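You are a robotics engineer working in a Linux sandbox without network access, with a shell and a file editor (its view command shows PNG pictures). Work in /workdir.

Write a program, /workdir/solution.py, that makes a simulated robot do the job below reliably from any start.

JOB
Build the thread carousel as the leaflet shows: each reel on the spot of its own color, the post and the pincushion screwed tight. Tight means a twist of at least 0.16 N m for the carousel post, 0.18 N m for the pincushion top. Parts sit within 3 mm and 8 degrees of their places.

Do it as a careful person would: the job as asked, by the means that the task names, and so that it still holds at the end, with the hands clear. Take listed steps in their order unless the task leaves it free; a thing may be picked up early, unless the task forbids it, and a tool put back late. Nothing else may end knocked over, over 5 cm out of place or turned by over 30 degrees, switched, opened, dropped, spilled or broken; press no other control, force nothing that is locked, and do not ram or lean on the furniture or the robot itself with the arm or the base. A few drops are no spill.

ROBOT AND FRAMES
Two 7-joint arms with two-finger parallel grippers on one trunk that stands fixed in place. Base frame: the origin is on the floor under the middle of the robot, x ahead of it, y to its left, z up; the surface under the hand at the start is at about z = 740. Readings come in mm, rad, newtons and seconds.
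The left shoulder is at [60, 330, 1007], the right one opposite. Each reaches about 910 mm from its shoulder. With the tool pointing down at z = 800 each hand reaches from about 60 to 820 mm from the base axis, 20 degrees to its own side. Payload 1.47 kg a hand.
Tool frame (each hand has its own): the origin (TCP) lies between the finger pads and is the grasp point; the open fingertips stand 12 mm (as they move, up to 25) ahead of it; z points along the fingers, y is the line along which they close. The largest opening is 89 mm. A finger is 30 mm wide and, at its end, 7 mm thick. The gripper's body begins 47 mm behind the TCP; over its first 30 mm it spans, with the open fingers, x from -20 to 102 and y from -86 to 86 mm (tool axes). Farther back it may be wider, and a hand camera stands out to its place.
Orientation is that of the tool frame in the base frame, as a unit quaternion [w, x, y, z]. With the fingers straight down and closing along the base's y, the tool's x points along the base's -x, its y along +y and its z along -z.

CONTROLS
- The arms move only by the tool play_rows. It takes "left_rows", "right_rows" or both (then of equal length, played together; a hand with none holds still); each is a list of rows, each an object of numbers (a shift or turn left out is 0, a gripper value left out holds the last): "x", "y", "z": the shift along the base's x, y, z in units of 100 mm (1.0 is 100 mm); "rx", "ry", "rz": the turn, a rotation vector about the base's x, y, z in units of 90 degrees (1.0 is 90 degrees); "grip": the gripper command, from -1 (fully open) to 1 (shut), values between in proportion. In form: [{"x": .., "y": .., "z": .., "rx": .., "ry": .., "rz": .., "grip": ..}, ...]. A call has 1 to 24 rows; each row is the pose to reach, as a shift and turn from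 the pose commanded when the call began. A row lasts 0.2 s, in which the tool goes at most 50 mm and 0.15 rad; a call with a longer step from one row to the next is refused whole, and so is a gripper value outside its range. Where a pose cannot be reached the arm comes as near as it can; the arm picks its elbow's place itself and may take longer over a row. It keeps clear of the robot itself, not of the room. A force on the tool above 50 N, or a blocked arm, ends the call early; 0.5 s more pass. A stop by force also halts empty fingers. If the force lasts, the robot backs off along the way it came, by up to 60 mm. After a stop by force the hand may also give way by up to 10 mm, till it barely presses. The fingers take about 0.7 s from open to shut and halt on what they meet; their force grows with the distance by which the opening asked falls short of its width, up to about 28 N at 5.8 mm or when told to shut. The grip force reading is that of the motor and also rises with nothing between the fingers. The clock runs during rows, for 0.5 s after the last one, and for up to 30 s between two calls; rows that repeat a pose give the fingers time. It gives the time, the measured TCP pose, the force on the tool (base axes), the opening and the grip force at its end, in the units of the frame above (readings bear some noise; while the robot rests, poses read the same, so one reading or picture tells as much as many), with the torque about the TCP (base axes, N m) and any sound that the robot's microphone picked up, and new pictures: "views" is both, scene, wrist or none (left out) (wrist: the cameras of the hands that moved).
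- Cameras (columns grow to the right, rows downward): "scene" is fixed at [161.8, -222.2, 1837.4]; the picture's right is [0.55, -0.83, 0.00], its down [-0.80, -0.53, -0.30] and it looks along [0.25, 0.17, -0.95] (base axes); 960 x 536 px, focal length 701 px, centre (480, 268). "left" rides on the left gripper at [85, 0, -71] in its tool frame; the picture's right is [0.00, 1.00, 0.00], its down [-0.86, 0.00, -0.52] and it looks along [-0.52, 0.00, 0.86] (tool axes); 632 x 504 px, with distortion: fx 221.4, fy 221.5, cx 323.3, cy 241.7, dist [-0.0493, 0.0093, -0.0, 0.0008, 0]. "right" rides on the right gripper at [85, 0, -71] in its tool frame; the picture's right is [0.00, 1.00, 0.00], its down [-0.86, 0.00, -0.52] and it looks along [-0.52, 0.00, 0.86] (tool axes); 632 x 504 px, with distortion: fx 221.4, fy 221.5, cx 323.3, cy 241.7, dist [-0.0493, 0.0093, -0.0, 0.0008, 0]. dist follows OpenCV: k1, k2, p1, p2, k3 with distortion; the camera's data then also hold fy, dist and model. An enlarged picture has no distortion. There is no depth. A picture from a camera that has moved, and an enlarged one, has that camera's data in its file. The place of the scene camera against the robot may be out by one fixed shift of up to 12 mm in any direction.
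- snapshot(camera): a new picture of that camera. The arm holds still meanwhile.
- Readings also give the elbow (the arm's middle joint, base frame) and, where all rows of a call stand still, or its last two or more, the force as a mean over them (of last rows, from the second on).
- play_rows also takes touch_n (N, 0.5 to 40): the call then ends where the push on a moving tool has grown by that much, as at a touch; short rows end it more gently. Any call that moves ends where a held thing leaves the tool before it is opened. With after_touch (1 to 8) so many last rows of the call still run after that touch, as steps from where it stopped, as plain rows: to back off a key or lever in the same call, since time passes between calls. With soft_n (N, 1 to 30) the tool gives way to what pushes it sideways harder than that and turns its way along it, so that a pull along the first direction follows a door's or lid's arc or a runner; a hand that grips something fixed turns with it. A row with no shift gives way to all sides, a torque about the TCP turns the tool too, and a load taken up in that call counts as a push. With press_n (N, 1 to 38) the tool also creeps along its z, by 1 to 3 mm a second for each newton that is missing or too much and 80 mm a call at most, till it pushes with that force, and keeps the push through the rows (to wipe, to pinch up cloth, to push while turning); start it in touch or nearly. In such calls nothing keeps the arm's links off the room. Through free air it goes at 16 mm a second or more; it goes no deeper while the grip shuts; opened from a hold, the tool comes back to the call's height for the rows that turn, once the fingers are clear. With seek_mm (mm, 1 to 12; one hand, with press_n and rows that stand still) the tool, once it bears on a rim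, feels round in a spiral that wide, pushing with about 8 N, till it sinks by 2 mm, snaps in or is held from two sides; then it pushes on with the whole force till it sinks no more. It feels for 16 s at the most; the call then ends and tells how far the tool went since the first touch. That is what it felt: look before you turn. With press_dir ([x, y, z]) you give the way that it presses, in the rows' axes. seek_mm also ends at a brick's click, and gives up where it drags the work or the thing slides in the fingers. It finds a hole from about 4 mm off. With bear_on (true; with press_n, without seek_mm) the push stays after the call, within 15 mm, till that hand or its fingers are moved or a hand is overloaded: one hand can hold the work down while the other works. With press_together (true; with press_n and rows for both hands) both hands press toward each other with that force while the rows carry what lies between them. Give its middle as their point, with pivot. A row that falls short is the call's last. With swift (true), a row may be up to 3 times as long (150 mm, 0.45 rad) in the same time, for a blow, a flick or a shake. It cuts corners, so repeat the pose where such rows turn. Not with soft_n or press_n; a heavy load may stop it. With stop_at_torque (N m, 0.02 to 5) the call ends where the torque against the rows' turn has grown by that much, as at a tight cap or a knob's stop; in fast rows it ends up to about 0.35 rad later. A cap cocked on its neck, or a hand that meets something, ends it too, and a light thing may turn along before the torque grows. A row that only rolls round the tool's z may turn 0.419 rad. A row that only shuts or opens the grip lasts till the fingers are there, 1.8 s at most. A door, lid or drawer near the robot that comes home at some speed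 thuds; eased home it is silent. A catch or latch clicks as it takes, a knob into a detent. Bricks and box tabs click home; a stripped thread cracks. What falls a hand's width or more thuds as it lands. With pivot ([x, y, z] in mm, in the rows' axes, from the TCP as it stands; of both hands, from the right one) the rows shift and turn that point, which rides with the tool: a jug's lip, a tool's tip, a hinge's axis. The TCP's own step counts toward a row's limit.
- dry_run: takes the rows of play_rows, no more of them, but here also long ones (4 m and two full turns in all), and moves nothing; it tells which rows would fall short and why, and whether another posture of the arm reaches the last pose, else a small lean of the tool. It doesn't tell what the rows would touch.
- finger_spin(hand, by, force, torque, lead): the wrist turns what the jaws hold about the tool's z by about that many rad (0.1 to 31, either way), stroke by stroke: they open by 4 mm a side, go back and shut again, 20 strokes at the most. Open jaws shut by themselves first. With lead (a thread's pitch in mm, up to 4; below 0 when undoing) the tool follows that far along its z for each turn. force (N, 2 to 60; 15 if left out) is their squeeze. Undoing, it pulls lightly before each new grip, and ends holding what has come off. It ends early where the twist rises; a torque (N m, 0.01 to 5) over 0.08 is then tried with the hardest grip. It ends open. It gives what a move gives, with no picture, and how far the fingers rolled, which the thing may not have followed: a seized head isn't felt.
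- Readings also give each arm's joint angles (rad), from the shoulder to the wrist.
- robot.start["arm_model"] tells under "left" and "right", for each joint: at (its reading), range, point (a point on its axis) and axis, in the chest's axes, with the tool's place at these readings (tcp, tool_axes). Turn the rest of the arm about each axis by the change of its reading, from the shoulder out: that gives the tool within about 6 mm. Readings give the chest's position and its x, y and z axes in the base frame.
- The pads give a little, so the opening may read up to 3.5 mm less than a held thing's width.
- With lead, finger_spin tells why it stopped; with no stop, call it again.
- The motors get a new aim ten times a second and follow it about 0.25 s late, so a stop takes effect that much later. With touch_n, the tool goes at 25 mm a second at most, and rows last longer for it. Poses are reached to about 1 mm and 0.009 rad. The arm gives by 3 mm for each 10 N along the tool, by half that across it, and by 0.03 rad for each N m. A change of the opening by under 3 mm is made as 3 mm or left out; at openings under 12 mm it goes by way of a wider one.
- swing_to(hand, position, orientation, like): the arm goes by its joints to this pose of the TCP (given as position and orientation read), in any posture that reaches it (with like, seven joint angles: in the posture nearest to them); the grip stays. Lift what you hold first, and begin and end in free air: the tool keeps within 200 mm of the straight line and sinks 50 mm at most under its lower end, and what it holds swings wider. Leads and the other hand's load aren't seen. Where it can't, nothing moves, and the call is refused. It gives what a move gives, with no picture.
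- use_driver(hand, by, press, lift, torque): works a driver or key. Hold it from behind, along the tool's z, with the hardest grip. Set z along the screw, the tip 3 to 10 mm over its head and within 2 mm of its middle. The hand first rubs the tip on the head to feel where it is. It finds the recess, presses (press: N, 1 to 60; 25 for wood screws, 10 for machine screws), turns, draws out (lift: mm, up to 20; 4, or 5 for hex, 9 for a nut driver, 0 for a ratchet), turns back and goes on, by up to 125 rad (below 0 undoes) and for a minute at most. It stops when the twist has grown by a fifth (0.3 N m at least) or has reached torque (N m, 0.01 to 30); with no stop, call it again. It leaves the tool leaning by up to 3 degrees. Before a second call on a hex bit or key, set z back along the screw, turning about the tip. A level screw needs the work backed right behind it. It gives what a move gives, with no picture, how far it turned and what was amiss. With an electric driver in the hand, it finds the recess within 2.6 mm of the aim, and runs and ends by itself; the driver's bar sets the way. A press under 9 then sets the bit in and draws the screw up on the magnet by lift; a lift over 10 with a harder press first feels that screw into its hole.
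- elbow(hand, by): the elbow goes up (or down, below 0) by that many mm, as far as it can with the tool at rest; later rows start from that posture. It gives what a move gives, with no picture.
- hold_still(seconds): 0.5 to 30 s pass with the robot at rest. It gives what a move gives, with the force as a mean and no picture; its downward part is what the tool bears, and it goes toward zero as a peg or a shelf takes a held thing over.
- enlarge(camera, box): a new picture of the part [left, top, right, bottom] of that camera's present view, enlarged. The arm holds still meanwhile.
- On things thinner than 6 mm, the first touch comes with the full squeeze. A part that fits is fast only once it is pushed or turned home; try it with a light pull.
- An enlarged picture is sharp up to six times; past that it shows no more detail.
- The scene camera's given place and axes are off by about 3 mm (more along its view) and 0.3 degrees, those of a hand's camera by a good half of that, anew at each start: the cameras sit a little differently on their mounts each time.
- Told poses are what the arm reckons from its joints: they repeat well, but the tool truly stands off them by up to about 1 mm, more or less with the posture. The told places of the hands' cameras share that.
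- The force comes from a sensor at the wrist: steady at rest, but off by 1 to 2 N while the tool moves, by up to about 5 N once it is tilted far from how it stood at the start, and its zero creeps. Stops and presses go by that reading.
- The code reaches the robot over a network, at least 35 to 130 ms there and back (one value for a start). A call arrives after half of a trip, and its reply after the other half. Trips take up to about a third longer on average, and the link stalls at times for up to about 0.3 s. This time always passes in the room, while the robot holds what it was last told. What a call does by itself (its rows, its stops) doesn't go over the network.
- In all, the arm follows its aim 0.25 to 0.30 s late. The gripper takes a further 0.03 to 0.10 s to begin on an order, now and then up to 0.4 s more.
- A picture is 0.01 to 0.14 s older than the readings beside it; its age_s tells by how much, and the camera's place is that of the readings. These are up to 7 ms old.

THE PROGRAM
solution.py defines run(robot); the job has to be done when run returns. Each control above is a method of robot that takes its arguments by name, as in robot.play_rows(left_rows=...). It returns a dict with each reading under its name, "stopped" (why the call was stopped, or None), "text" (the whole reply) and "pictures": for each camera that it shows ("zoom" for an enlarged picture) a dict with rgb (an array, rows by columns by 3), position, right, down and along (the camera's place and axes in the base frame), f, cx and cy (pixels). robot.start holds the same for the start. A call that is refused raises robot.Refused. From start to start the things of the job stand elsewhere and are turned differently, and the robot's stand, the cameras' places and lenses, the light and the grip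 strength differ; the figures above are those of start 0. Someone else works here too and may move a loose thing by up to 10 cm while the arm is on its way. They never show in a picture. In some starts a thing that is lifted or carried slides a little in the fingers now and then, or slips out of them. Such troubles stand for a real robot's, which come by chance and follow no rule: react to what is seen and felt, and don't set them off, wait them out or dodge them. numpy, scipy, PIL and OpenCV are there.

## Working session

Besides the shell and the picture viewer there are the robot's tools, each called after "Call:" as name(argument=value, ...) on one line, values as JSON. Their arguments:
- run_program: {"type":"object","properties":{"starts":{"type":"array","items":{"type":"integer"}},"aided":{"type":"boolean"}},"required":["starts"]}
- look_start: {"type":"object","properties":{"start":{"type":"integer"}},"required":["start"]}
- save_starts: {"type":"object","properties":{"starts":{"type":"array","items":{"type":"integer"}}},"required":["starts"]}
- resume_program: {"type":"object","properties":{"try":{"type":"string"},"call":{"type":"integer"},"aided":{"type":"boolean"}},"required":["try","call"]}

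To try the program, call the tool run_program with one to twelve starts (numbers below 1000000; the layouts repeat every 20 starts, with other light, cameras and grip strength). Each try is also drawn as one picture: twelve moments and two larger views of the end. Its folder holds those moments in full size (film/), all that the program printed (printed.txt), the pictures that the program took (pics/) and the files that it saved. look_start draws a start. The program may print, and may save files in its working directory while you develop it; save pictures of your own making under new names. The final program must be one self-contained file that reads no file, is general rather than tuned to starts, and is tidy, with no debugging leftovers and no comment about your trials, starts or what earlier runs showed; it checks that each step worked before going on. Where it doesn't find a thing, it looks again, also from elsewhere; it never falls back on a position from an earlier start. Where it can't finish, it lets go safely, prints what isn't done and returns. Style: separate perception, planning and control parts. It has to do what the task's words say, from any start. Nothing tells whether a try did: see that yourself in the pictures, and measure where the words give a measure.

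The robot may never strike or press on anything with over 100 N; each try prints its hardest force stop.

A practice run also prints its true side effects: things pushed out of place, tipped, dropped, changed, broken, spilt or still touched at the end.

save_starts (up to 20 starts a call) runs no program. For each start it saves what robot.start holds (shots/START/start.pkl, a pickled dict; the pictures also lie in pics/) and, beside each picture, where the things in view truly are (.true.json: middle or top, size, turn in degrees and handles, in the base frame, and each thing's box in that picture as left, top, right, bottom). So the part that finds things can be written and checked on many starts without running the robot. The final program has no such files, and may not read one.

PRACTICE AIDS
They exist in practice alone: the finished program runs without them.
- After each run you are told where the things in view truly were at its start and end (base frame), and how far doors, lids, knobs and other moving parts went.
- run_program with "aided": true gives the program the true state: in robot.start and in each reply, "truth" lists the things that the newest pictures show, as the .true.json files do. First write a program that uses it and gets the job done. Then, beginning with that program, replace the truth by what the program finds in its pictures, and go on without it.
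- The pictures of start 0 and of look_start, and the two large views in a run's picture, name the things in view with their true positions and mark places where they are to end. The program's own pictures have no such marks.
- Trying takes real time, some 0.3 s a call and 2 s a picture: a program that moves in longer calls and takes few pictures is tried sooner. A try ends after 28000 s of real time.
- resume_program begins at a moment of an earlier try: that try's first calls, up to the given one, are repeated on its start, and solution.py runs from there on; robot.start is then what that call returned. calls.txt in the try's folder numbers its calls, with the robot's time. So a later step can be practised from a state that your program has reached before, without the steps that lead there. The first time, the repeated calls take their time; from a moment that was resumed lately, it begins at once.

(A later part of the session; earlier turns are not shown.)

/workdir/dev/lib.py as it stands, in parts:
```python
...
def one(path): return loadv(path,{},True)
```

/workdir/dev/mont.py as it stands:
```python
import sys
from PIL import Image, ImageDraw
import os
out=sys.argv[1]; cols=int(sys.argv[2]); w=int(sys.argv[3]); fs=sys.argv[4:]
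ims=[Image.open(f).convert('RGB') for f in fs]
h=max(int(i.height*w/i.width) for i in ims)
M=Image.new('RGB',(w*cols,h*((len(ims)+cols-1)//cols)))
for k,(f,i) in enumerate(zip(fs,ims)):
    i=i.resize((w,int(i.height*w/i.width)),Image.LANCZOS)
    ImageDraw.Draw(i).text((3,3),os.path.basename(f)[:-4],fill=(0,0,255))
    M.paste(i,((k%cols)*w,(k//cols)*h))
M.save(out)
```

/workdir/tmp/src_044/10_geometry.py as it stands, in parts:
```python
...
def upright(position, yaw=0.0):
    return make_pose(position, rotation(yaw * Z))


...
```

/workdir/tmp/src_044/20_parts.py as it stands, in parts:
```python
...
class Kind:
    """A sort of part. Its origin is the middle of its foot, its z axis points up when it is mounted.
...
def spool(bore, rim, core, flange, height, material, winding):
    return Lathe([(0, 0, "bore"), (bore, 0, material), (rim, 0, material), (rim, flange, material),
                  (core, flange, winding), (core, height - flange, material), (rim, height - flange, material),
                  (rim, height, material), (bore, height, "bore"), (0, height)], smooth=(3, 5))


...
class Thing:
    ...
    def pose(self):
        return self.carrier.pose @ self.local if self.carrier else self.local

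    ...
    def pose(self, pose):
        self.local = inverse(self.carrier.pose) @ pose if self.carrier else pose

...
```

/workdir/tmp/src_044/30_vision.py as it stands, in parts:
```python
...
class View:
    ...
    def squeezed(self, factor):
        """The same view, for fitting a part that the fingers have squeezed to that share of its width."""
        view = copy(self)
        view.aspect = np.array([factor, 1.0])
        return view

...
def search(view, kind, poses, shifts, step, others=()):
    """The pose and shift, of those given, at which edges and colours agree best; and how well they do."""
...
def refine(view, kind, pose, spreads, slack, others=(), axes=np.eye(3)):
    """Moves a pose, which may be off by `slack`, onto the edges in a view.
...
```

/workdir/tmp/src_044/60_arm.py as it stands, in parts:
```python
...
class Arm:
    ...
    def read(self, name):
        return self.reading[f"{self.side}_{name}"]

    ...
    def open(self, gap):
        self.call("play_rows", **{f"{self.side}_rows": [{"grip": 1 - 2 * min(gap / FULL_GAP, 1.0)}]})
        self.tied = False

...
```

```bash
cd /workdir && cat src/20_parts.py; cat dev/t_track.py | head -40; cat dev/lib.py
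```

```text
# =============================================================================
# The kit, the leaflet's plan, and the hand
# =============================================================================

class Kind:
    """A sort of part. Its origin is the middle of its foot, its z axis points up when it is mounted.

    marks    patches by which it is first noticed: (materials, radius, height)
    grip     (width between the pads, height of the fingertips) when it is taken from above
    waist    (width, height) at which it is taken when it lies on its side
    rests    angles of its axis from the vertical at which it can rest on the table, the usual one first
    repeats  how often its looks repeat in one turn about its axis; 0 if it is round
    squeeze  the share of its width that it keeps in the grip
    """

    def __init__(self, name, solids, marks, grip=None, waist=None, rests=(0,), repeats=0, squeeze=1.0):
        self.name, self.solids, self.marks = name, solids, marks
        self.grip, self.waist, self.repeats, self.squeeze = grip, waist, repeats, squeeze
        self.rests = [angle * DEG for angle in rests]
        self.lying = max(self.rests)
        self.radius = solids[0].r.max()
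        self.height = max(solid.z.max() for solid in solids)
        self.size = math.hypot(self.radius, self.height / 2)
        self.middle = self.height / 2 * Z
        rings = [ring for solid in solids for ring in solid.faces(self.size / 6) if ring[0]]
        counts = [len(ring[1]) for ring in rings]
        self.skin_materials = np.repeat([ring[0] for ring in rings], counts)
        self.skin_points = np.vstack([ring[1] for ring in rings])
        self.skin_normals = np.vstack([ring[2] for ring in rings])
        self.skin_areas = np.repeat([ring[3] for ring in rings], counts)
        self.hull = np.vstack([ring[1] for solid in solids for ring in solid.faces(6)])

    def hides(self, points, eye):
        return np.any([solid.hides(points, eye) for solid in self.solids], axis=0)

    def resting(self, place, tip=0.0, yaw=0.0):
        """The pose with the middle over the place, resting at its height, the axis tipped toward the yaw."""
        axes = rotation(yaw * Z) @ rotation(tip * Y)
        lowest = min((solid.z * math.cos(tip) - (solid.r + np.linalg.norm(solid.at)) * math.sin(tip)).min()
                     for solid in self.solids)
        return make_pose(place - (axes @ self.middle) * [1, 1, 0] - lowest * Z, axes)


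def spool(bore, rim, core, flange, height, material, winding):
    return Lathe([(0, 0, "bore"), (bore, 0, material), (rim, 0, material), (rim, flange, material),
                  (core, flange, winding), (core, height - flange, material), (rim, height - flange, material),
                  (rim, height, material), (bore, height, "bore"), (0, height)], smooth=(3, 5))


def peg(radius, foot, shoulder, tip, top, material, at=(0, 0)):
    return Lathe([(radius, foot, material), (radius, shoulder, material), (tip, top, material), (0, top)], (1,), at)


TABLE_LEVEL = 740.0
COLOURS = ("teal", "blue", "purple", "pink", "red", "orange", "yellow", "green")
BASE_TOP, STUD_TOP, BASE_PEG_TOP, SPOT_RADIUS = 24.0, 38.0, 60.0, 21.4
TIER_TOP, TIER_PEG_TOP, POST_SHOULDER = 7.0, 21.0, 85.0
PITCH, POST_THREAD, TOP_THREAD = 1.25, 27.5, 19.2
SPOTS = [74.0 * heading(k * math.tau / 8) + BASE_TOP * Z for k in range(8)]
TIER_PEGS = [45.0 * heading(k * math.tau / 6) + TIER_TOP * Z for k in range(6)]

BASE = Kind("base",
            [Lathe([(0, 0, None), (100.5, 0, "wood"), (102.5, 2, "wood"), (102.5, 22, "wood"),
                    (100.7, BASE_TOP, "wood"), (51, BASE_TOP, "wood"), (0, BASE_TOP)], smooth=(1, 2, 3, 4, 5)),
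             peg(3.75, BASE_TOP, 37, 3, STUD_TOP, None)]
            + [peg(3, BASE_TOP, 57, 1.5, BASE_PEG_TOP, None, spot) for spot in SPOTS]
            + [Lathe([(SPOT_RADIUS, BASE_TOP, None), (0, BASE_TOP)], at=spot) for spot in SPOTS],
            marks=[(("wood",) + COLOURS, 95, BASE_TOP)], repeats=8)
POST = Kind("post",
            [Lathe([(0, 0, "bore")]
                   + [(radius, height, "cherry") for radius, height in (
                       (4.5, 0), (18.2, 0), (18.9, 0.8), (18.9, 15.5), (18.1, 16.2), (14.7, 16.2), (14.7, 21), (10.9, 27.7),
                       (13.3, 49.6), (11, 73.2), (14.9, 78), (14.9, POST_SHOULDER))]
                   + [(4, POST_SHOULDER, None), (4, 147, "steel"), (4, 157.2, "steel"), (3, 159, "steel"), (0, 159)],
                   smooth=(2, 5, 6, 7, 8, 9, 10, 15))],
            marks=[(("cherry",), 16, 25)], grip=(8, 118), waist=(26.6, 50), rests=(93.4, 0))
REEL = Kind("reel", [spool(3.55, 16, 15, 4, 46, "beech", "thread")],
            marks=[(("beech",), 14, 46), (COLOURS, 12, 25)], grip=(32, 22), waist=(32, 33), rests=(0, 90))
TIER = Kind("upper tier",
            [Lathe([(0, 0, "bore"), (4.5, 0, "wood"), (60, 0, "wood"), (60, 6.2, "wood"), (59.2, TIER_TOP, "wood"),
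                    (15, TIER_TOP, "wood"), (15, 21.3, "wood"), (14.3, 22, "wood"), (4.9, 22, "bore"), (0, 22)],
                   smooth=(4, 7))]
            + [peg(2.4, TIER_TOP, 18.5, 1.1, TIER_PEG_TOP, None, place) for place in TIER_PEGS],
            marks=[(("wood",), 55, TIER_TOP)], grip=(30, 9.5), repeats=6)
BLACK_BOBBIN, WHITE_BOBBIN = (Kind(f"{shade} bobbin", [spool(2.95, 10.5, 9.5, 1, 12, shade, shade)],
                                   marks=[((shade,), 9, 12), (("bore",), 3, 12)], grip=(21, 2), waist=(21, 6), rests=(0, 90))
                              for shade in ("black", "white"))
THIMBLE = Kind("thimble",
               [Lathe([(0, 0, None), (9.7, 0, "brass"), (9.7, 2, "brass"), (9, 3.3, "brass"), (8, 19, "brass"),
                       (5, 22, "brass"), (0, 22)], smooth=(2, 3, 5))],
               marks=[(("brass",), 7, 14)], grip=(18, 5), waist=(18, 11), rests=(0, 95.5))
RIBBON = Kind("ribbon roll", [spool(4.5, 25.7, 24.7, 2, 20, "white", "ribbon")],
              marks=[(("bore",), 4.5, 20), (("ribbon",), 10, 20)], grip=(52, 9), waist=(52, 10),
              rests=(0, 90), squeeze=0.96)
TAPE = Kind("tape measure",
            [Lathe([(0, 0, "bore"), (4.55, 0, "yellow"), (23.3, 0, "yellow"), (24, 0.8, "yellow"), (24, 19.2, "yellow"),
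                    (23.3, 20, "yellow"), (4.9, 20, "bore"), (0, 20)], smooth=(2, 4))],
            marks=[(("yellow",), 21, 20)], grip=(48, 5), waist=(48, 10), rests=(0, 90))
PINCUSHION = Kind("pincushion",
                  [Lathe([(0, 0, "wood"), (15.6, 0, "wood"), (15.6, 16, "red"), (25.1, 23.1, "red"), (26.8, 33.9, "red"),
                          (21, 45.3, "red"), (10.3, 49, None), (0, 49)], smooth=(2, 3, 4, 5, 6))],
                  marks=[(("red",), 22, 36)], grip=(53.6, 22), waist=(53.6, 32), rests=(0, 68))
KIT = {BASE: 1, TIER: 1, POST: 1, PINCUSHION: 1, TAPE: 1, RIBBON: 1, REEL: 8, THIMBLE: 2, BLACK_BOBBIN: 2,
       WHITE_BOBBIN: 2}


class Thing:
    """One part and where it is: in the room, or on the part that carries it."""

    def __init__(self, kind, pose, colour=None, carrier=None):
        self.kind, self.local, self.colour, self.carrier = kind, pose, colour, carrier

    def __str__(self):
        return f"{self.colour} {self.kind.name}" if self.colour else self.kind.name

    @property
    def pose(self):
        return self.carrier.pose @ self.local if self.carrier else self.local

    @pose.setter
    def pose(self, pose):
        self.local = inverse(self.carrier.pose) @ pose if self.carrier else pose

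    @property
    def middle(self):
        return transform(self.pose, self.kind.middle)

    @property
    def top(self):
        return self.hull()[:, 2].max()

    @property
    def standing(self):
        return lean(self.pose) < 25 * DEG

    def hull(self):
        return transform(self.pose, self.kind.hull)

    def rests_on(self, other):
        return self.carrier is other or isinstance(self.carrier, Thing) and self.carrier.rests_on(other)

    def covers(self, points):
        """Which of the points lie in or close to the cylinder that holds it."""
        local = transform(inverse(self.pose), points) - self.kind.middle
        return ((np.hypot(local[..., 0], local[..., 1]) < self.kind.radius + 5)
                & (np.abs(local[..., 2]) < self.kind.height / 2 + (25 if self.standing else 5)))

    def hides(self, points, eye):
        into = inverse(self.pose)
        return self.kind.hides(transform(into, points), transform(into, eye))


@dataclass
class Step:
    """A step of the leaflet: the part, where it sits on its carrier, and how far the peg or rod reaches above that."""
    kind: Kind
    carrier: Kind
    place: np.ndarray
    depth: float
    colour: str = None
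    twist: float = 0.0
    part: Thing = None
    done: bool = False

    @property
    def skew(self):
        """How far the mounted part is turned from its place."""
        return azimuth((inverse(self.place) @ self.part.local)[:3, 0])

    def __str__(self):
        return f"{self.colour} {self.kind.name}" if self.colour else self.kind.name


def leaflet_steps(spot_colours):
    """The steps in the leaflet's order. The tier's pegs are counted anticlockwise from the teal spot's side."""
    teal = rotation(azimuth(SPOTS[spot_colours.index("teal")]) * Z)
    on_tier = ((BLACK_BOBBIN, 2), (BLACK_BOBBIN, 5), (WHITE_BOBBIN, 1), (WHITE_BOBBIN, 4), (THIMBLE, 0), (THIMBLE, 3))
    stack = POST_SHOULDER + np.cumsum([0, TIER.height, RIBBON.height, TAPE.height])
    tier, ribbon, tape, top = (Step(kind, POST, upright(height * Z), POST.height - height)
                               for kind, height in zip((TIER, RIBBON, TAPE, PINCUSHION), stack))
    top.twist = 0.18
    return ([Step(POST, BASE, make_pose(BASE_TOP * Z, teal), STUD_TOP - BASE_TOP, twist=0.16)]
            + [Step(REEL, BASE, upright(SPOTS[spot_colours.index(colour)]), BASE_PEG_TOP - BASE_TOP, colour)
               for colour in ("blue", "teal", "green", "yellow", "orange", "red", "pink", "purple")]
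            + [tier] + [Step(kind, TIER, upright(TIER_PEGS[peg]), TIER_PEG_TOP - TIER_TOP) for kind, peg in on_tier]
            + [ribbon, tape, top])


FULL_GAP = 88.8
TOOL_DOWN = np.diag([-1.0, 1.0, -1.0])
HAND_BODY = [((-27, -53, -100), (27, 53, -46)), ((-38, -50, -185), (38, 50, -100)),
             ((-61, -18, -122), (-30, 18, -80)), ((-55, -55, -300), (55, 55, -185))]
HAND_CAMERA = [((74, -24, -103), (113, 24, -60)), ((35, -10, -130), (85, 10, -86))]


def fingertip(gap):
    """How far the fingertips stand ahead of the TCP: they swing on 55 mm links."""
    return math.sqrt(55 ** 2 - (gap / 2 - 8.9) ** 2) - 30


def hand_boxes(gap, camera=True):
    """The hand as boxes in the tool frame."""
    tip, boxes = fingertip(gap), []
    for half_width, inner, outer, front, back in ((15, 0, 7, 0, 45), (9, 7, 14, 11, 45), (15, 0, 23, 38, 62),
                                                  (7, 0, 36, 52, 72), (7, 0, 50, 66, 100)):
        boxes += [((-half_width, gap / 2 + inner, tip - back), (half_width, gap / 2 + outer, tip - front)),
                  ((-half_width, -gap / 2 - outer, tip - back), (half_width, -gap / 2 - inner, tip - front))]
    return np.array(boxes + HAND_BODY + (HAND_CAMERA if camera else []), float)


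exec(open('/workdir/dev/lib.py').read())
_CL={c.__name__:c for c in (Job,Hand,Arm,Planner,Bench,Thing,Step,Leaflet,Linkage,Camera,Joints)}
class _U(pickle.Unpickler):
    def persistent_load(self,p):
        return {"kind":lambda:next(k for k in KIT if k.name==p[1]),"robot":lambda:None,"class":lambda:_CL[p[1]],"rgb":lambda:np.zeros(p[1],np.uint8)}[p[0]]()
def state(run,t):
    fs=sorted(glob.glob(f'runs/{run}/state_*.pkl'),key=lambda f:float(f.split('_')[-1][:-4]))
    f=[f for f in fs if float(f.split('_')[-1][:-4])>=t][0]
    return _U(open(f,'rb')).load()
if __name__=='__main__':
  for run,v0 in (('020_start11',135),('020_start7',104),('020_start10',45),('020_start8',52)):
    cams={}; vs=[loadv(f'runs/{run}/v{k:03d}',cams,True) for k in range(v0,v0+20)]
    job=state(run,vs[-1].d['time']); b=job.bench; b.touched=np.zeros((0,3)); b.forget_loose_parts()
    base=b.first(BASE); p0=base.pose.copy(); base.pose=turned(shifted(p0,np.array([50,-70,0])),0.9*Z,base.middle+[50,-70,0])
    t=time.time(); b.track_base(vs); print(run,len(b.things),difference(p0,base.pose),round(time.time()-t,1))
import sys,pickle,glob,os,time,json
for f in sorted(glob.glob('/workdir/src/*.py')): exec(compile(open(f).read(),f,'exec'))
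np.set_printoptions(precision=2,suppress=True,linewidth=180)
def load(path,cam=None):
    d=pickle.load(open(path+'.pkl','rb')); d['rgb']=cv2.imread(path+'.png')[...,::-1].copy()
    v=View(d,cam or Camera(),make_pose(d['tcp'],d['R']),d['gap']); v.name=path; v.d=d; return v
def truth(i):
    th={}
    for f in glob.glob(f'/workdir/shots/{i%20}/pics/*.true.json'):
        for t in json.load(open(f))['things']: th[(t['name'],tuple(t['centre']))]=t
    return list(th)
def draw(view,things,others=()):
    im=view.rgb[...,::-1].copy()
    for kind,pose in things:
        sc=view.scale(transform(pose,kind.middle))
        for u in outline(view,kind,pose,others,max(6/sc,.5))[1]: cv2.circle(im,(int(round(u[0])),int(round(u[1]))),1,(255,255,0),-1)
    return im
def mont(ims,out,cols,w=None):
    ims=list(ims)
    if w: ims=[cv2.resize(i,(w,int(w*ims[0].shape[0]/ims[0].shape[1])),interpolation=cv2.INTER_AREA) for i in ims]
    while len(ims)%cols: ims.append(ims[0]*0)
    cv2.imwrite(out,np.vstack([np.hstack(ims[i:i+cols]) for i in range(0,len(ims),cols)]))
def tablecol(views):
    g=np.array([[x,y,740] for x in range(250,620,12) for y in range(-600,600,12)],float)
    return np.median(np.vstack([sample(v.rgb,v.project(g[v.frames(g)])) for v in views if v.frames(g).any()]),0)
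def survey_views(run):
    out=[]
    for h in 'lr':
        cam=Camera(); vs=[load(f'{run}/s{h}{k}{ab}',cam) for k in range(3) for ab in 'ab']; cam.table_colour=tablecol(vs); out+=vs
    return out
def loadv(path,cams,use=False):
    d=pickle.load(open(path+'.pkl','rb')); d['rgb']=cv2.imread(path+'.jpg')[...,::-1].copy()
    cam=cams.setdefault(d['side'],Camera())
    if use: cam.correction=d['correction']; cam.table_colour=d['table']
    v=View(d,cam,make_pose(d['tcp'],d['R']),d['gap']); v.name=path; v.d=d; return v
def survey8(run,n=16):
    cams={}; vs=[loadv(f'{run}/v{k:03d}',cams) for k in range(n)]
    for c in cams.values(): c.table_colour=table_colour([v for v in vs if v.camera is c],740)
    return vs
def one(path): return loadv(path,{},True)
```

```bash
cd /workdir && cat src/55_plan.py; sed -n 1,253p src/30_vision.py
```

```text
# =============================================================================
# Planning: grasps, and poses that keep the hand clear of the things around it
# =============================================================================

HOVER, RELEASE_PLAY, TRAVEL_MARGIN, ABOVE_LOOSE_PARTS = 22.0, 8.0, 16.0, 58.0
HALF_SPAN = 600.0
YAWS = np.arange(0, math.tau, 12 * DEG)
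CORNERS = np.array([(x, y, z) for x in (0, 1) for y in (0, 1) for z in (0, 1)])


def clearance(points, tool, boxes):
    """The least distance between points of the room and boxes that ride with the tool, up to 50 mm."""
    local = transform(inverse(tool), points)
    near = local[((local > boxes[:, 0].min(0) - 50) & (local < boxes[:, 1].max(0) + 50)).all(1)]
    return box_distances(near, boxes).min(initial=50.0)


def lowest(tool, boxes):
    """The height of the lowest corner of boxes that ride with the tool."""
    return transform(tool, boxes[:, :1] + CORNERS * (boxes[:, 1:] - boxes[:, :1]))[..., 2].min()


def load_box(load):
    """The box, in the tool frame, that holds a thing in the hand."""
    points = transform(load.local, load.kind.hull)
    return np.array([[points.min(0), points.max(0)]])


def top_grasp(thing, yaw, tilt=0.0):
    """The tool pose that takes a standing part from above, the hand tilted about its closing line."""
    width, height = thing.kind.grip
    axes = rotation(yaw * Z) @ rotation(tilt * Y) @ TOOL_DOWN
    tips = transform(thing.pose, height * Z) + 15 * abs(math.sin(tilt)) * Z
    return make_pose(tips - fingertip(width) * axes[:, 2], axes)


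def side_grasp(thing, level, tilt, reverse):
    """The tool pose that takes a lying part by its waist, the hand leaning over its top end by the tilt."""
    width, height = thing.kind.waist
    along = azimuth(thing.pose[:3, 2])
    axes = rotation(along * Z) @ rotation(tilt * Y) @ rotation(reverse * math.pi * Z) @ TOOL_DOWN
    tool = make_pose(transform(thing.pose, height * Z) - (fingertip(width) - 12) * axes[:, 2], axes)
    sunk = level + 1.5 - lowest(tool, hand_boxes(width)[:2])
    return shifted(tool, -axes[:, 2] * max(sunk, 0) / math.cos(tilt))


@dataclass
class Hold:
    """A place at which the mounted post can be gripped, the hand leaning so that the rod passes the palm."""
    width: float
    height: float
    overlap: float
    tilt: float

    @property
    def gap(self):
        return self.width + 16

    def grasp(self, post, yaw):
        axes = rotation(yaw * Z) @ rotation(-self.tilt * Y) @ TOOL_DOWN
        return make_pose(transform(post.pose, self.height * Z) - (fingertip(self.width) - self.overlap) * axes[:, 2], axes)


FOOT, COLLAR = Hold(37.8, 23.8, 13.0, 45 * DEG), Hold(30.0, POST_SHOULDER - 4, 10.0, 38 * DEG)
TIGHTENING = (0.5, 0.1, 0.1, 0.1)


class Planner:
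    """Chooses among poses for one arm."""

    def __init__(self, bench, linkage):
        self.bench, self.linkage = bench, linkage

    def lift(self, tool, gap, top):
        """How far the hand has to rise from a pose to be clear of something that high, and of any loose part."""
        return max(top + HOVER, self.bench.level + ABOVE_LOOSE_PARTS) - lowest(tool, hand_boxes(gap))

    def merit(self, tool, gap, points, top, now, plenty=10.0):
        """How good a pose is to come down to, with the given opening, from above a height."""
        boxes = hand_boxes(gap)
        strain = max(self.linkage.strain(shifted(tool, rise * Z)) for rise in (0, self.lift(tool, gap, top)))
        aside = abs(self.linkage.flange(tool)[1] - self.bench.middle_line)
        if strain == math.inf or aside > HALF_SPAN or lowest(tool, boxes[2:]) < self.bench.level + 5:
            return -math.inf
        room = min(clearance(points, shifted(tool, rise * Z), boxes) for rise in (0, 30))
        if room < 1.5:
            return -math.inf
        return min(room, plenty) - strain - 0.4 * abs(self.linkage.roll(tool) - self.linkage.roll(now))

    def near(self, place, *excepted):
        points = self.bench.obstacles(*excepted)
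        return points[np.linalg.norm(points[:, :2] - place[:2], axis=1) < 300]

    def grasps(self, thing, now):
        """Ways to take a standing part, the best first, as (yaw, tilt, opening)."""
        points, options = self.near(thing.middle, thing), []
        for tilt in np.array([0, 14, -14, 26, -26]) * DEG:
            for play in (22, 12):
                gap = max(thing.kind.grip[0] + play, 36 if thing.kind is POST else 0)
                for yaw in YAWS:
                    merit = self.merit(top_grasp(thing, yaw, tilt), gap, points, thing.top, now)
                    options.append((merit + 0.3 * play - 14 * abs(tilt), (yaw, tilt, gap)))
                if max(merit for merit, _ in options) > 14:
                    return best_first(options)
        return best_first(options)

    def side_grasps(self, thing, now, stances):
        """Ways to take a lying part, the best first, as (tilt, reverse, opening)."""
        points = self.near(thing.middle, thing)
        return best_first((self.merit(side_grasp(thing, self.bench.level, tilt * DEG, reverse), gap, points, thing.top, now)
                           + 0.3 * gap - 0.7 * rank, (tilt * DEG, reverse, gap))
                          for rank, (tilt, reverse) in enumerate(stances) for gap in thing.kind.waist[0] + np.array([24, 12]))

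    def post_yaws(self, post, hold, now):
        """Yaws from which the mounted post can be taken by a hold and turned home, the best first."""
        points = self.near(post.middle, post)
        points = points[np.linalg.norm(points[:, :2] - post.middle[:2], axis=1) > 45]
        turns = np.linspace(0, sum(TIGHTENING), 4)
        return best_first((min(self.merit(hold.grasp(post, yaw - turn), hold.gap, points, post.top, now) for turn in turns), yaw)
                          for yaw in YAWS)

    def placings(self, thing, held, poses, gap, now):
        """The poses for a part that lies in the hand as `held`, those first that leave the hand most room."""
        points, top = self.near(poses[0][:3, 3], thing), Thing(thing.kind, poses[0]).top
        return best_first((self.merit(pose @ inverse(held), gap + RELEASE_PLAY, points, top, now, 14), pose) for pose in poses)

    def sighting(self, tool, load, mount, target):
        """The pose beside a tool pose from which the camera sees a point past the part in the hand."""
        for back in np.arange(0, 100, 10):
            pose = shifted(tool, back * heading(yaw_and_tilt(tool)[0]))
            eye, beyond = (pose @ mount)[:3, 3], target + 6 * heading(yaw_and_tilt(tool)[0])
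            if not Thing(load.kind, pose @ load.local).hides(beyond[None], eye)[0]:
                break
        return pose

    def viewpoint(self, point, distance, roll, mount, tilt=(0, 0, 0)):
        """A free pose in which the camera looks at a point from a distance, the wrist's roll as near as can be to that given."""
        points, options = self.bench.obstacles(), []
        for other in np.arange(-2.6, 2.61, 0.2):
            yaw = self.linkage.bearing(point) + self.linkage.sign * (other + math.pi)
            camera = tool_pose(point, yaw, tilt) @ mount
            tool = tool_pose(2 * point - camera[:3, 3] - distance * camera[:3, 2], yaw, tilt)
            if clearance(points, tool, hand_boxes(FULL_GAP)) > TRAVEL_MARGIN:
                options.append((-abs(other - roll) - 0.15 * self.linkage.strain(tool), tool))
        return next(iter(best_first(options)), None)

    def route(self, start, goal, gap, load):
        """The corners of a low, clear way from start to goal: up, straight on and down, or an arch where reach is short."""
        points, boxes = self.bench.obstacles(load), hand_boxes(gap)
        if load:
            boxes = np.vstack([boxes, load_box(load)])

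        def least_rise(pose):
            rise = max(self.bench.level + ABOVE_LOOSE_PARTS - lowest(pose, boxes), 0)
            while clearance(points, shifted(pose, rise * Z), boxes) < TRAVEL_MARGIN:
                rise += 6
            return rise

        way = [start] + self.linkage.way(start, goal, 20, 0.2)
        needs, shares = np.array([least_rise(pose) for pose in way]), np.linspace(0, 1, len(way))
        firsts = np.linspace(needs[0], needs[0] + 2 * (needs.max() - needs[0]), 17)
        lasts = [max(((needs[1:] - first * (1 - shares[1:])) / shares[1:]).max(), 0) for first in firsts]
        for first, last in sorted(zip(firsts, lasts), key=sum):
            if all(self.linkage.strain(shifted(pose, rise * Z)) < math.inf
                   for pose, rise in zip(way, np.linspace(first, last, len(way)))):
                return [shifted(start, first * Z), shifted(goal, last * Z), goal]
        return [shifted(way[corner], needs[corner] * Z) for corner in arch_over(needs)] + [goal]


def arch_over(heights):
    """The indices of the corners of the lowest arch that spans a row of heights."""
    corners = [0]
    while corners[-1] < len(heights) - 1:
        ahead = np.arange(len(heights) - 1, corners[-1], -1)
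        corners.append(ahead[np.argmax((heights[ahead] - heights[corners[-1]]) / (ahead - corners[-1]))])
    return corners


def best_first(options):
    return [option for merit, option in sorted(options, key=lambda entry: -entry[0]) if merit > -math.inf]
# =============================================================================
# Perception: pictures, and the fitting of known shapes to them
# =============================================================================

# Colours relative to the table's: (red less green, green less blue, each over the sum of the three;
# their spreads; least and greatest brightness).
MATERIALS = {
    "table": (0.0, 0.0, 0.015, 0.015, 0.65, 1.5),
    "wood": (0.15, 0.04, 0.035, 0.025, 0.3, 0.8),
    "cherry": (0.16, 0.06, 0.04, 0.025, 0.25, 0.8),
    "beech": (0.06, 0.09, 0.02, 0.025, 0.6, 1.3),
    "brass": (0.02, 0.06, 0.018, 0.022, 0.45, 1.1),
    "steel": (0.0, -0.005, 0.03, 0.03, 0.15, 1.5),
    "black": (0.0, -0.01, 0.025, 0.025, 0.0, 0.42),
    "white": (-0.007, -0.012, 0.015, 0.015, 1.05, 3.0),
    "ribbon": (0.11, -0.04, 0.035, 0.025, 0.4, 0.9),
    "bore": (0.05, 0.05, 0.3, 0.3, 0.0, 0.6),
    "teal": (-0.13, -0.01, 0.04, 0.03, 0.25, 0.75),
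    "blue": (-0.05, -0.15, 0.03, 0.04, 0.25, 0.8),
    "purple": (0.07, -0.14, 0.03, 0.04, 0.25, 0.75),
    "pink": (0.14, -0.05, 0.035, 0.025, 0.5, 1.2),
    "red": (0.29, 0.01, 0.06, 0.025, 0.22, 0.7),
    "orange": (0.20, 0.11, 0.04, 0.03, 0.35, 0.9),
    "yellow": (0.07, 0.21, 0.025, 0.05, 0.35, 1.0),
    "green": (-0.10, 0.11, 0.035, 0.035, 0.2, 0.7),
}


def colour_features(colours):
    total = colours.sum(-1)
    return ((colours[..., 0] - colours[..., 1]) / (total + 0.05),
            (colours[..., 1] - colours[..., 2]) / (total + 0.05), total / 3)


def colour_misfit(features, material):
    """Squared distance, in spreads, of colours from a material."""
    if material == "thread":
        return np.min([colour_misfit(features, colour) for colour in COLOURS], axis=0)
    redness, yellowness, brightness = features
    red, yellow, red_spread, yellow_spread, least, greatest = MATERIALS[material]
    beyond = np.maximum(np.maximum(least - brightness, brightness - greatest), 0)
    return ((redness - red) / red_spread) ** 2 + ((yellowness - yellow) / yellow_spread) ** 2 + (beyond / 0.08) ** 2


def sample(image, pixels):
    """Bilinear samples of an image at an array of (column, row) pairs."""
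    grid = np.atleast_2d(pixels).astype(np.float32)
    grid = grid[None] if grid.ndim == 2 else grid
    found = cv2.remap(image, grid[..., 0], grid[..., 1], cv2.INTER_LINEAR, borderMode=cv2.BORDER_REPLICATE)
    return found.reshape(pixels.shape[:-1] + image.shape[2:])


class Camera:
    """What has been learnt of a hand's camera: how it truly sits, and how it renders the table's colour."""

    def __init__(self):
        self.correction = np.eye(4)
        self.table_colour = np.full(3, 150.0)


class View:
    """An enlarged picture from a hand's camera, which is free of distortion."""

    def __init__(self, picture, camera, tool, gap):
        self.camera, self.tool, self.gap = camera, tool, gap
        self.told = camera_pose(picture)
        self.rgb = np.asarray(picture["rgb"], np.uint8)
        self.focal = picture["f"]
        self.centre = np.array([picture["cx"], picture["cy"]]) - 0.5
        self.aspect, self._directions = np.ones(2), {}

    @property
    def pose(self):
        return self.told @ self.camera.correction

    @property
    def eye(self):
        return self.pose[:3, 3]

    @cached_property
    def image(self):
        """The colours relative to the table's, freed of broad light and shade."""
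        image = cv2.GaussianBlur(self.rgb.astype(np.float32), (0, 0), 1.0) / self.camera.table_colour.astype(np.float32)
        features = colour_features(image[4::8, 4::8])
        bare = (colour_misfit(features, "table") < 4).astype(np.float32)
        spread = 40 * self.focal / (self.eye[2] - TABLE_LEVEL) / 8
        light, share = (cv2.GaussianBlur(layer, (0, 0), spread, borderType=cv2.BORDER_CONSTANT)
                        for layer in (bare * features[2], bare))
        return image / cv2.resize((light + 0.03) / (share + 0.03), image.shape[1::-1])[..., None]

    def project(self, points):
        local = transform(inverse(self.pose), points)
        return local[..., :2] / np.maximum(local[..., 2:], 1e-3) * self.focal * self.aspect + self.centre

    def squeezed(self, factor):
        """The same view, for fitting a part that the fingers have squeezed to that share of its width."""
        view = copy(self)
        view.aspect = np.array([factor, 1.0])
        return view

    def rays(self, pixels):
        flat = (pixels - self.centre) / self.focal
        return unit(np.column_stack([flat, np.ones(len(flat))])) @ self.pose[:3, :3].T

    def scale(self, point):
        """Pixels to the mm at a point."""
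        return self.focal / max(transform(inverse(self.pose), point)[2], 1.0)

    def frames(self, points):
        pixels = self.project(points)
        return ((pixels > 4) & (pixels < np.array(self.rgb.shape[1::-1]) - 5)).all(-1)

    def shows(self, points, others=()):
        """Which of the points lie in the picture, hidden neither by the hand nor by the other things."""
        into = inverse(self.tool)
        boxes = hand_boxes(self.gap, camera=False)
        boxes[:, 0, ::2] -= 1
        boxes[:, 1, ::2] += 1
        shown = self.frames(points) & ~boxes_hide(transform(into, points), transform(into, self.eye), boxes)
        for other in others:
            shown &= ~other.hides(points, self.eye)
        return shown

    def edge_directions(self, blur):
        """For each pixel the doubled angle of its gradient, as a vector whose length is 1 on a clear edge."""
        blur = 2 ** (round(2 * math.log2(max(blur, 1.0))) / 2)
        if blur not in self._directions:
            soft = cv2.GaussianBlur(np.log(self.image + 0.2), (0, 0), blur)
            down, across = np.gradient(soft, axis=(0, 1))
            xx, yy, xy = (across * across).sum(2), (down * down).sum(2), (across * down).sum(2)
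            self._directions[blur] = np.dstack([xx - yy, 2 * xy]) / (xx + yy + (0.05 / blur) ** 2)[..., None]
        return self._directions[blur]

    def nearest_edges(self, pixels, normals, reach):
        """How far along each normal the likeliest edge lies, in pixels, and its contrast."""
        steps = np.arange(-reach - 1, reach + 1.01, 0.5)
        colours = sample(self.image, pixels[:, None] + steps[:, None] * normals[:, None])
        slope = np.linalg.norm(colours[:, 2:] - colours[:, :-2], axis=2)
        before, here, after = slope[:, :-2], slope[:, 1:-1], slope[:, 2:]
        merit = np.where((here > before) & (here >= after), here * np.exp(-0.5 * (steps[2:-2] / (0.6 * reach)) ** 2), 0)
        best = np.arange(len(pixels)), merit.argmax(1)
        bend = np.minimum(before[best] - 2 * here[best] + after[best], -1e-9)
        offsets = steps[2:-2][best[1]] + np.clip(0.25 * (before[best] - after[best]) / bend, -0.25, 0.25)
        return offsets, np.where(merit[best] > 0, here[best] / (colours[:, 2:-2][best].mean(1) + 0.2), 0)


def camera_pose(picture):
    return make_pose(picture["position"], nearest_rotation(np.transpose([picture[axis] for axis in ("right", "down", "along")])))


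def outline(view, kind, pose, others, spacing):
    """The points of a part's edges that a view shows, with their pixels and their normals in the picture."""
    eye = transform(inverse(pose), view.eye)
    pieces = [piece for solid in kind.solids for piece in solid.edges(eye, spacing)]
    points, tangents = (np.vstack(column) for column in zip(*pieces))
    shown = ~kind.hides(points, eye)
    points, tangents = transform(pose, points[shown]), tangents[shown] @ pose[:3, :3].T
    shown = view.shows(points, others)
    points, tangents = points[shown], tangents[shown]
    pixels = view.project(points)
    along = unit(view.project(points + 0.01 * tangents) - pixels)
    return points, pixels, along[:, ::-1] * [1, -1]


def skin(view, kind, pose, others=()):
    """The points of a part's surface that a view shows, with their materials and their areas in the picture."""
    eye = transform(inverse(pose), view.eye)
    facing = (kind.skin_normals * unit(eye - kind.skin_points)).sum(1)
    points = transform(pose, kind.skin_points)
    shown = (facing > 0.15) & ~kind.hides(kind.skin_points, eye) & view.shows(points, others)
    return points[shown], kind.skin_materials[shown], (facing * kind.skin_areas)[shown]


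def colour_match(view, points, materials, areas):
    """The share of a surface that has its proper colours. The points may come for several poses at once."""
    if not len(materials):
        return np.zeros(points.shape[:-2])
    colours = sample(view.image, view.project(points))
    match = np.zeros(points.shape[:-1])
    for material in set(materials):
        chosen = materials == material
        match[..., chosen] = 1 / (1 + (colour_misfit(colour_features(colours[..., chosen, :]), material) / 4) ** 2)
    return match @ areas / areas.sum()


def search(view, kind, poses, shifts, step, others=()):
    """The pose and shift, of those given, at which edges and colours agree best; and how well they do."""
    best, best_merit = poses[0], -math.inf
    for pose in poses:
        points, _, normals = outline(view, kind, pose, others, max(kind.size / 9, 2 * step))
        if len(points) < 12:
            continue
        field_ = view.edge_directions(0.6 * step * view.scale(transform(pose, kind.middle)))
        doubled = np.column_stack([normals[:, 0] ** 2 - normals[:, 1] ** 2, 2 * normals[:, 0] * normals[:, 1]])
        merits = (sample(field_, view.project(points + shifts[:, None])) * doubled).sum(2).mean(1)
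        leaders = np.argsort(-merits)[:40]
        points, materials, areas = skin(view, kind, pose, others)
        merits = merits[leaders] + 0.5 * colour_match(view, points + shifts[leaders, None], materials, areas)
        if merits.max() > best_merit:
            best, best_merit = shifted(pose, shifts[leaders[merits.argmax()]]), merits.max()
    return best, best_merit


def grid(reach, step, first=X, second=Y):
    ticks = np.arange(-round(reach / step), round(reach / step) + 1) * step
    return (ticks[:, None, None] * first + ticks[:, None] * second).reshape(-1, 3)


@dataclass
class Fit:
    """A part's pose as fitted to a view; the shares of its edges and of its colours that were found."""
    pose: np.ndarray
    edges: float = 0.0
    colours: float = 0.0

    @property
    def quality(self):
        return self.edges * math.sqrt(self.colours)


def refine(view, kind, pose, spreads, slack, others=(), axes=np.eye(3)):
    """Moves a pose, which may be off by `slack`, onto the edges in a view.

    `spreads` tell how far it may shift along the given axes and turn about them.
    """
    scale = view.scale(transform(pose, kind.middle))
    spacing = max(kind.size / 22, 4 / scale)
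    stiffness, moved = np.diag(1 / np.square(spreads)), np.zeros(6)
    for reach in np.geomspace(max(slack * scale, 3.0), 2.5, 5):
        points, pixels, normals = outline(view, kind, pose, others, spacing)
        if len(points) < 12:
            return Fit(pose)
        offsets, contrast = view.nearest_edges(pixels, normals, reach)
        middle = transform(pose, kind.middle)
        pulls = np.column_stack([((view.project(points + 0.01 * axis) - pixels) * normals).sum(1) * 100
                                 for axis in axes.T])
        jacobian = np.hstack([pulls, np.cross((points - middle) @ axes, pulls)])
        trust, change = 0.3 * np.clip(contrast / 0.08 - 0.15, 0, 1), np.zeros(6)
        for _ in range(6):
            weights = trust / (1 + ((offsets - jacobian @ change) / (0.35 * reach)) ** 2) ** 2
            change = np.linalg.solve(jacobian.T @ (jacobian * weights[:, None]) + stiffness,
                                     jacobian.T @ (weights * offsets) - stiffness @ moved)
        moved += change
        pose = shifted(turned(pose, axes @ change[3:], middle), axes @ change[:3])
    _, pixels, normals = outline(view, kind, pose, others, spacing)
    if len(pixels) < 12:
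        return Fit(pose)
    tolerance = max(0.9, 0.25 * scale)
    offsets, contrast = view.nearest_edges(pixels, normals, 3 * tolerance)
    found = (np.abs(offsets) < tolerance) * np.clip(contrast / 0.03 - 0.5, 0, 1)
    return Fit(pose, found.mean(), float(colour_match(view, *skin(view, kind, pose, others))))
```

```bash
cd /workdir && python dev/mont.py tmp/m.jpg 3 600 runs/044_start3/v125.jpg runs/044_start3/v126.jpg runs/044_start3/v128.jpg runs/044_start3/v129.jpg runs/044_start3/v124.jpg runs/044_start3/v154.jpg
```

```text
(no output)
```

View /workdir/tmp/m.jpg

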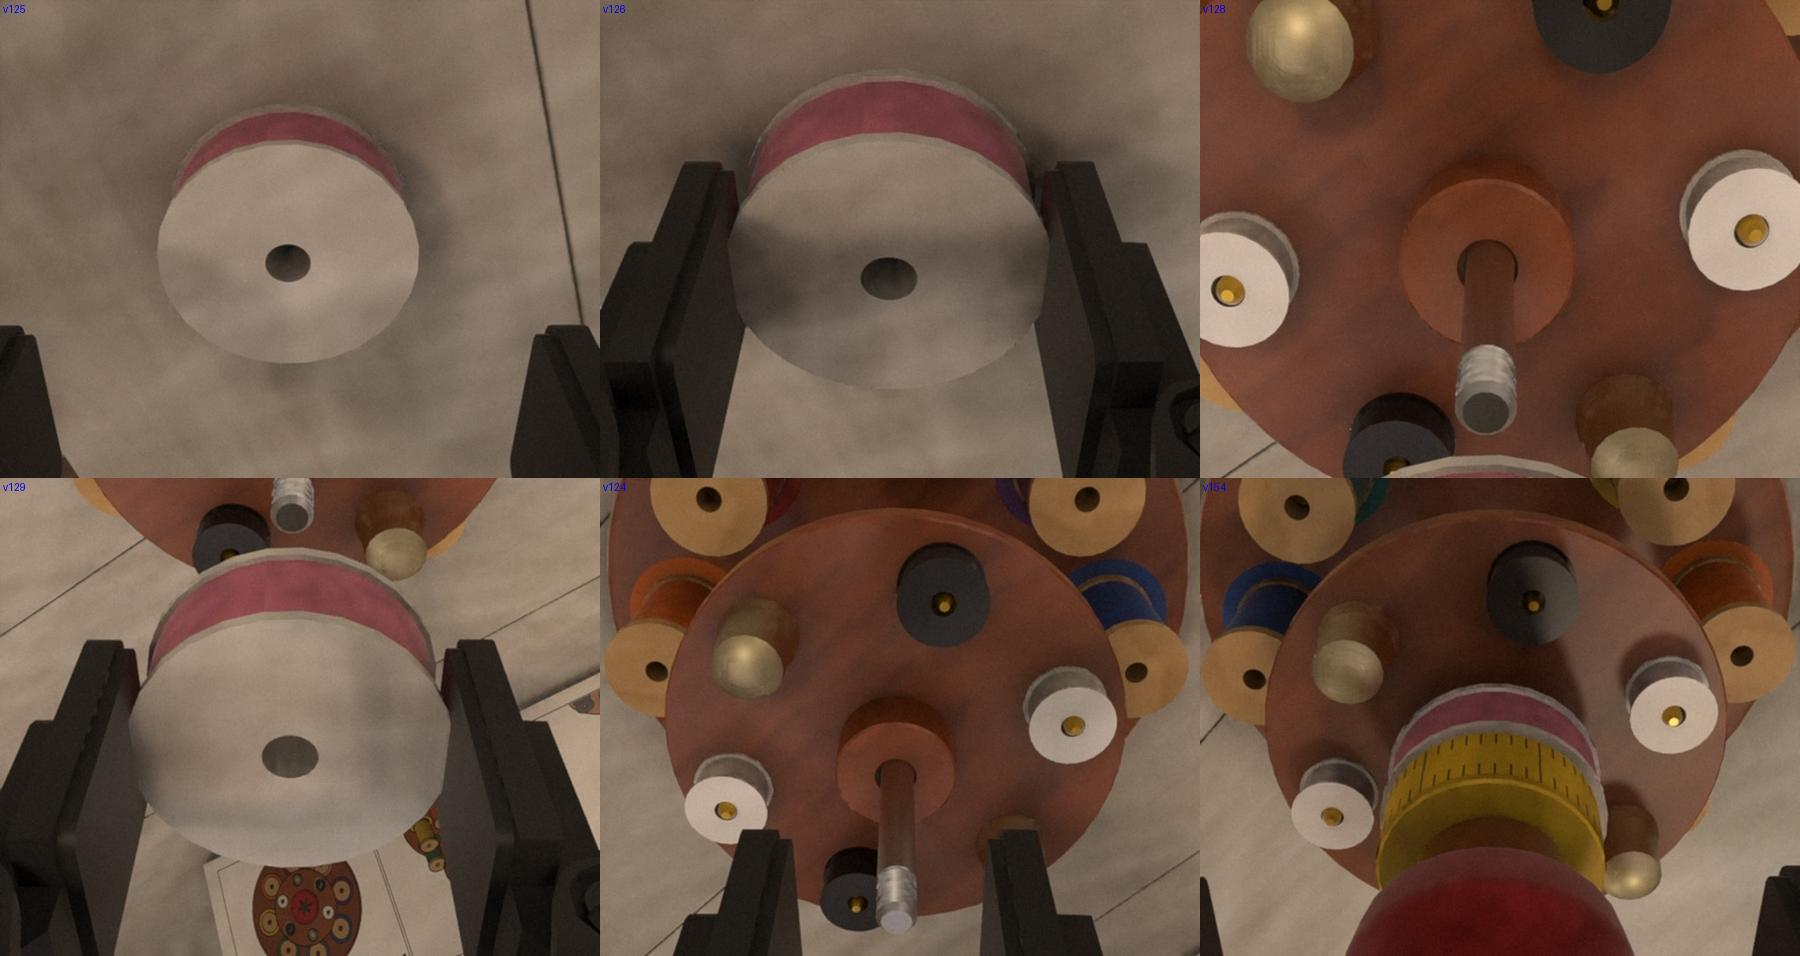

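```bash
cd /workdir && cat > tmp/st2.py <<'E'
exec(open('/workdir/dev/lib.py').read())
import re
cases=[]
for f in sorted(glob.glob('runs/04[34]_start*/printed.txt')):
    L=open(f).read().split('\n')
    for i,l in enumerate(L):
        if l.startswith(' pick ribbon'):
            m=re.match(r'  settle (.*) (v\d+) \[(.*?)\]',L[i+1])
            if not m: continue
            h=[re.search(r'v\d+',x).group(0) for x in L[i:i+8] if x.startswith('  held')]
            cases.append((os.path.dirname(f),m.group(2),np.array(list(map(float,m.group(3).split()))),h))
for rim,core,fl,H in ((25.7,24.7,2,20),(25.9,24.7,2,20),(25.9,24.9,2,20),(26,25,2,20),(25.9,24.4,2,20),(25.9,24.9,1.5,20),(25.9,24.9,1.8,20),(25.9,24.9,2.3,20)):
    K=Kind('r',[spool(4.5,rim,core,fl,H,'white','ribbon')],marks=[])
    out=[]
    for run,v,p,h in cases:
        V=one(f'{run}/{v}')
        fit=refine(V,K,upright([p[0],p[1],739.87]),(3,3,0.3,.001,.001,.1),1.5)
        V2=one(f'{run}/{h[0]}').squeezed(0.96)
        f2=refine(V2,K,fit.pose,(2,2,0.3,.002,.002,.05),1.5)
        out.append([fit.pose[2,3]-740,*((fit.pose[:3,3]-p)@V.tool[:3,:3])[:2],fit.edges,*((f2.pose[:3,3]-fit.pose[:3,3])@V2.tool[:3,:3]),f2.edges])
    out=np.array(out); print(rim,core,fl,H,out.mean(0),out.std(0))
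E
python tmp/st2.py
```

```text
25.7 24.7 2 20 [ 0.45 -0.03 -0.    0.86  0.18 -0.07  0.1   0.84] [0.14 0.01 0.   0.03 0.22 0.28 0.21 0.04]
25.9 24.7 2 20 [-0.08 -0.39 -0.01  0.86  0.05 -0.08  0.06  0.83] [0.14 0.02 0.01 0.03 0.2  0.29 0.16 0.05]
25.9 24.9 2 20 [-0.17 -0.49 -0.01  0.86 -0.   -0.08  0.07  0.86] [0.14 0.02 0.01 0.03 0.22 0.29 0.19 0.03]
26 25 2 20 [-0.5  -0.73 -0.01  0.86 -0.07 -0.08  0.04  0.86] [0.13 0.02 0.01 0.03 0.21 0.28 0.17 0.03]
25.9 24.4 2 20 [-0.11 -0.42 -0.01  0.73  0.05 -0.08  0.05  0.7 ] [0.14 0.03 0.01 0.03 0.22 0.29 0.19 0.04]
25.9 24.9 1.5 20 [-0.16 -0.48 -0.01  0.75  0.03 -0.07  0.05  0.66] [0.13 0.03 0.01 0.03 0.22 0.29 0.19 0.04]
25.9 24.9 1.8 20 [-0.16 -0.47 -0.    0.85  0.03 -0.08  0.05  0.8 ] [0.14 0.02 0.01 0.03 0.23 0.29 0.21 0.03]
25.9 24.9 2.3 20 [-0.16 -0.49 -0.    0.86  0.04 -0.08  0.04  0.86] [0.13 0.02 0.01 0.03 0.21 0.29 0.19 0.03]
```

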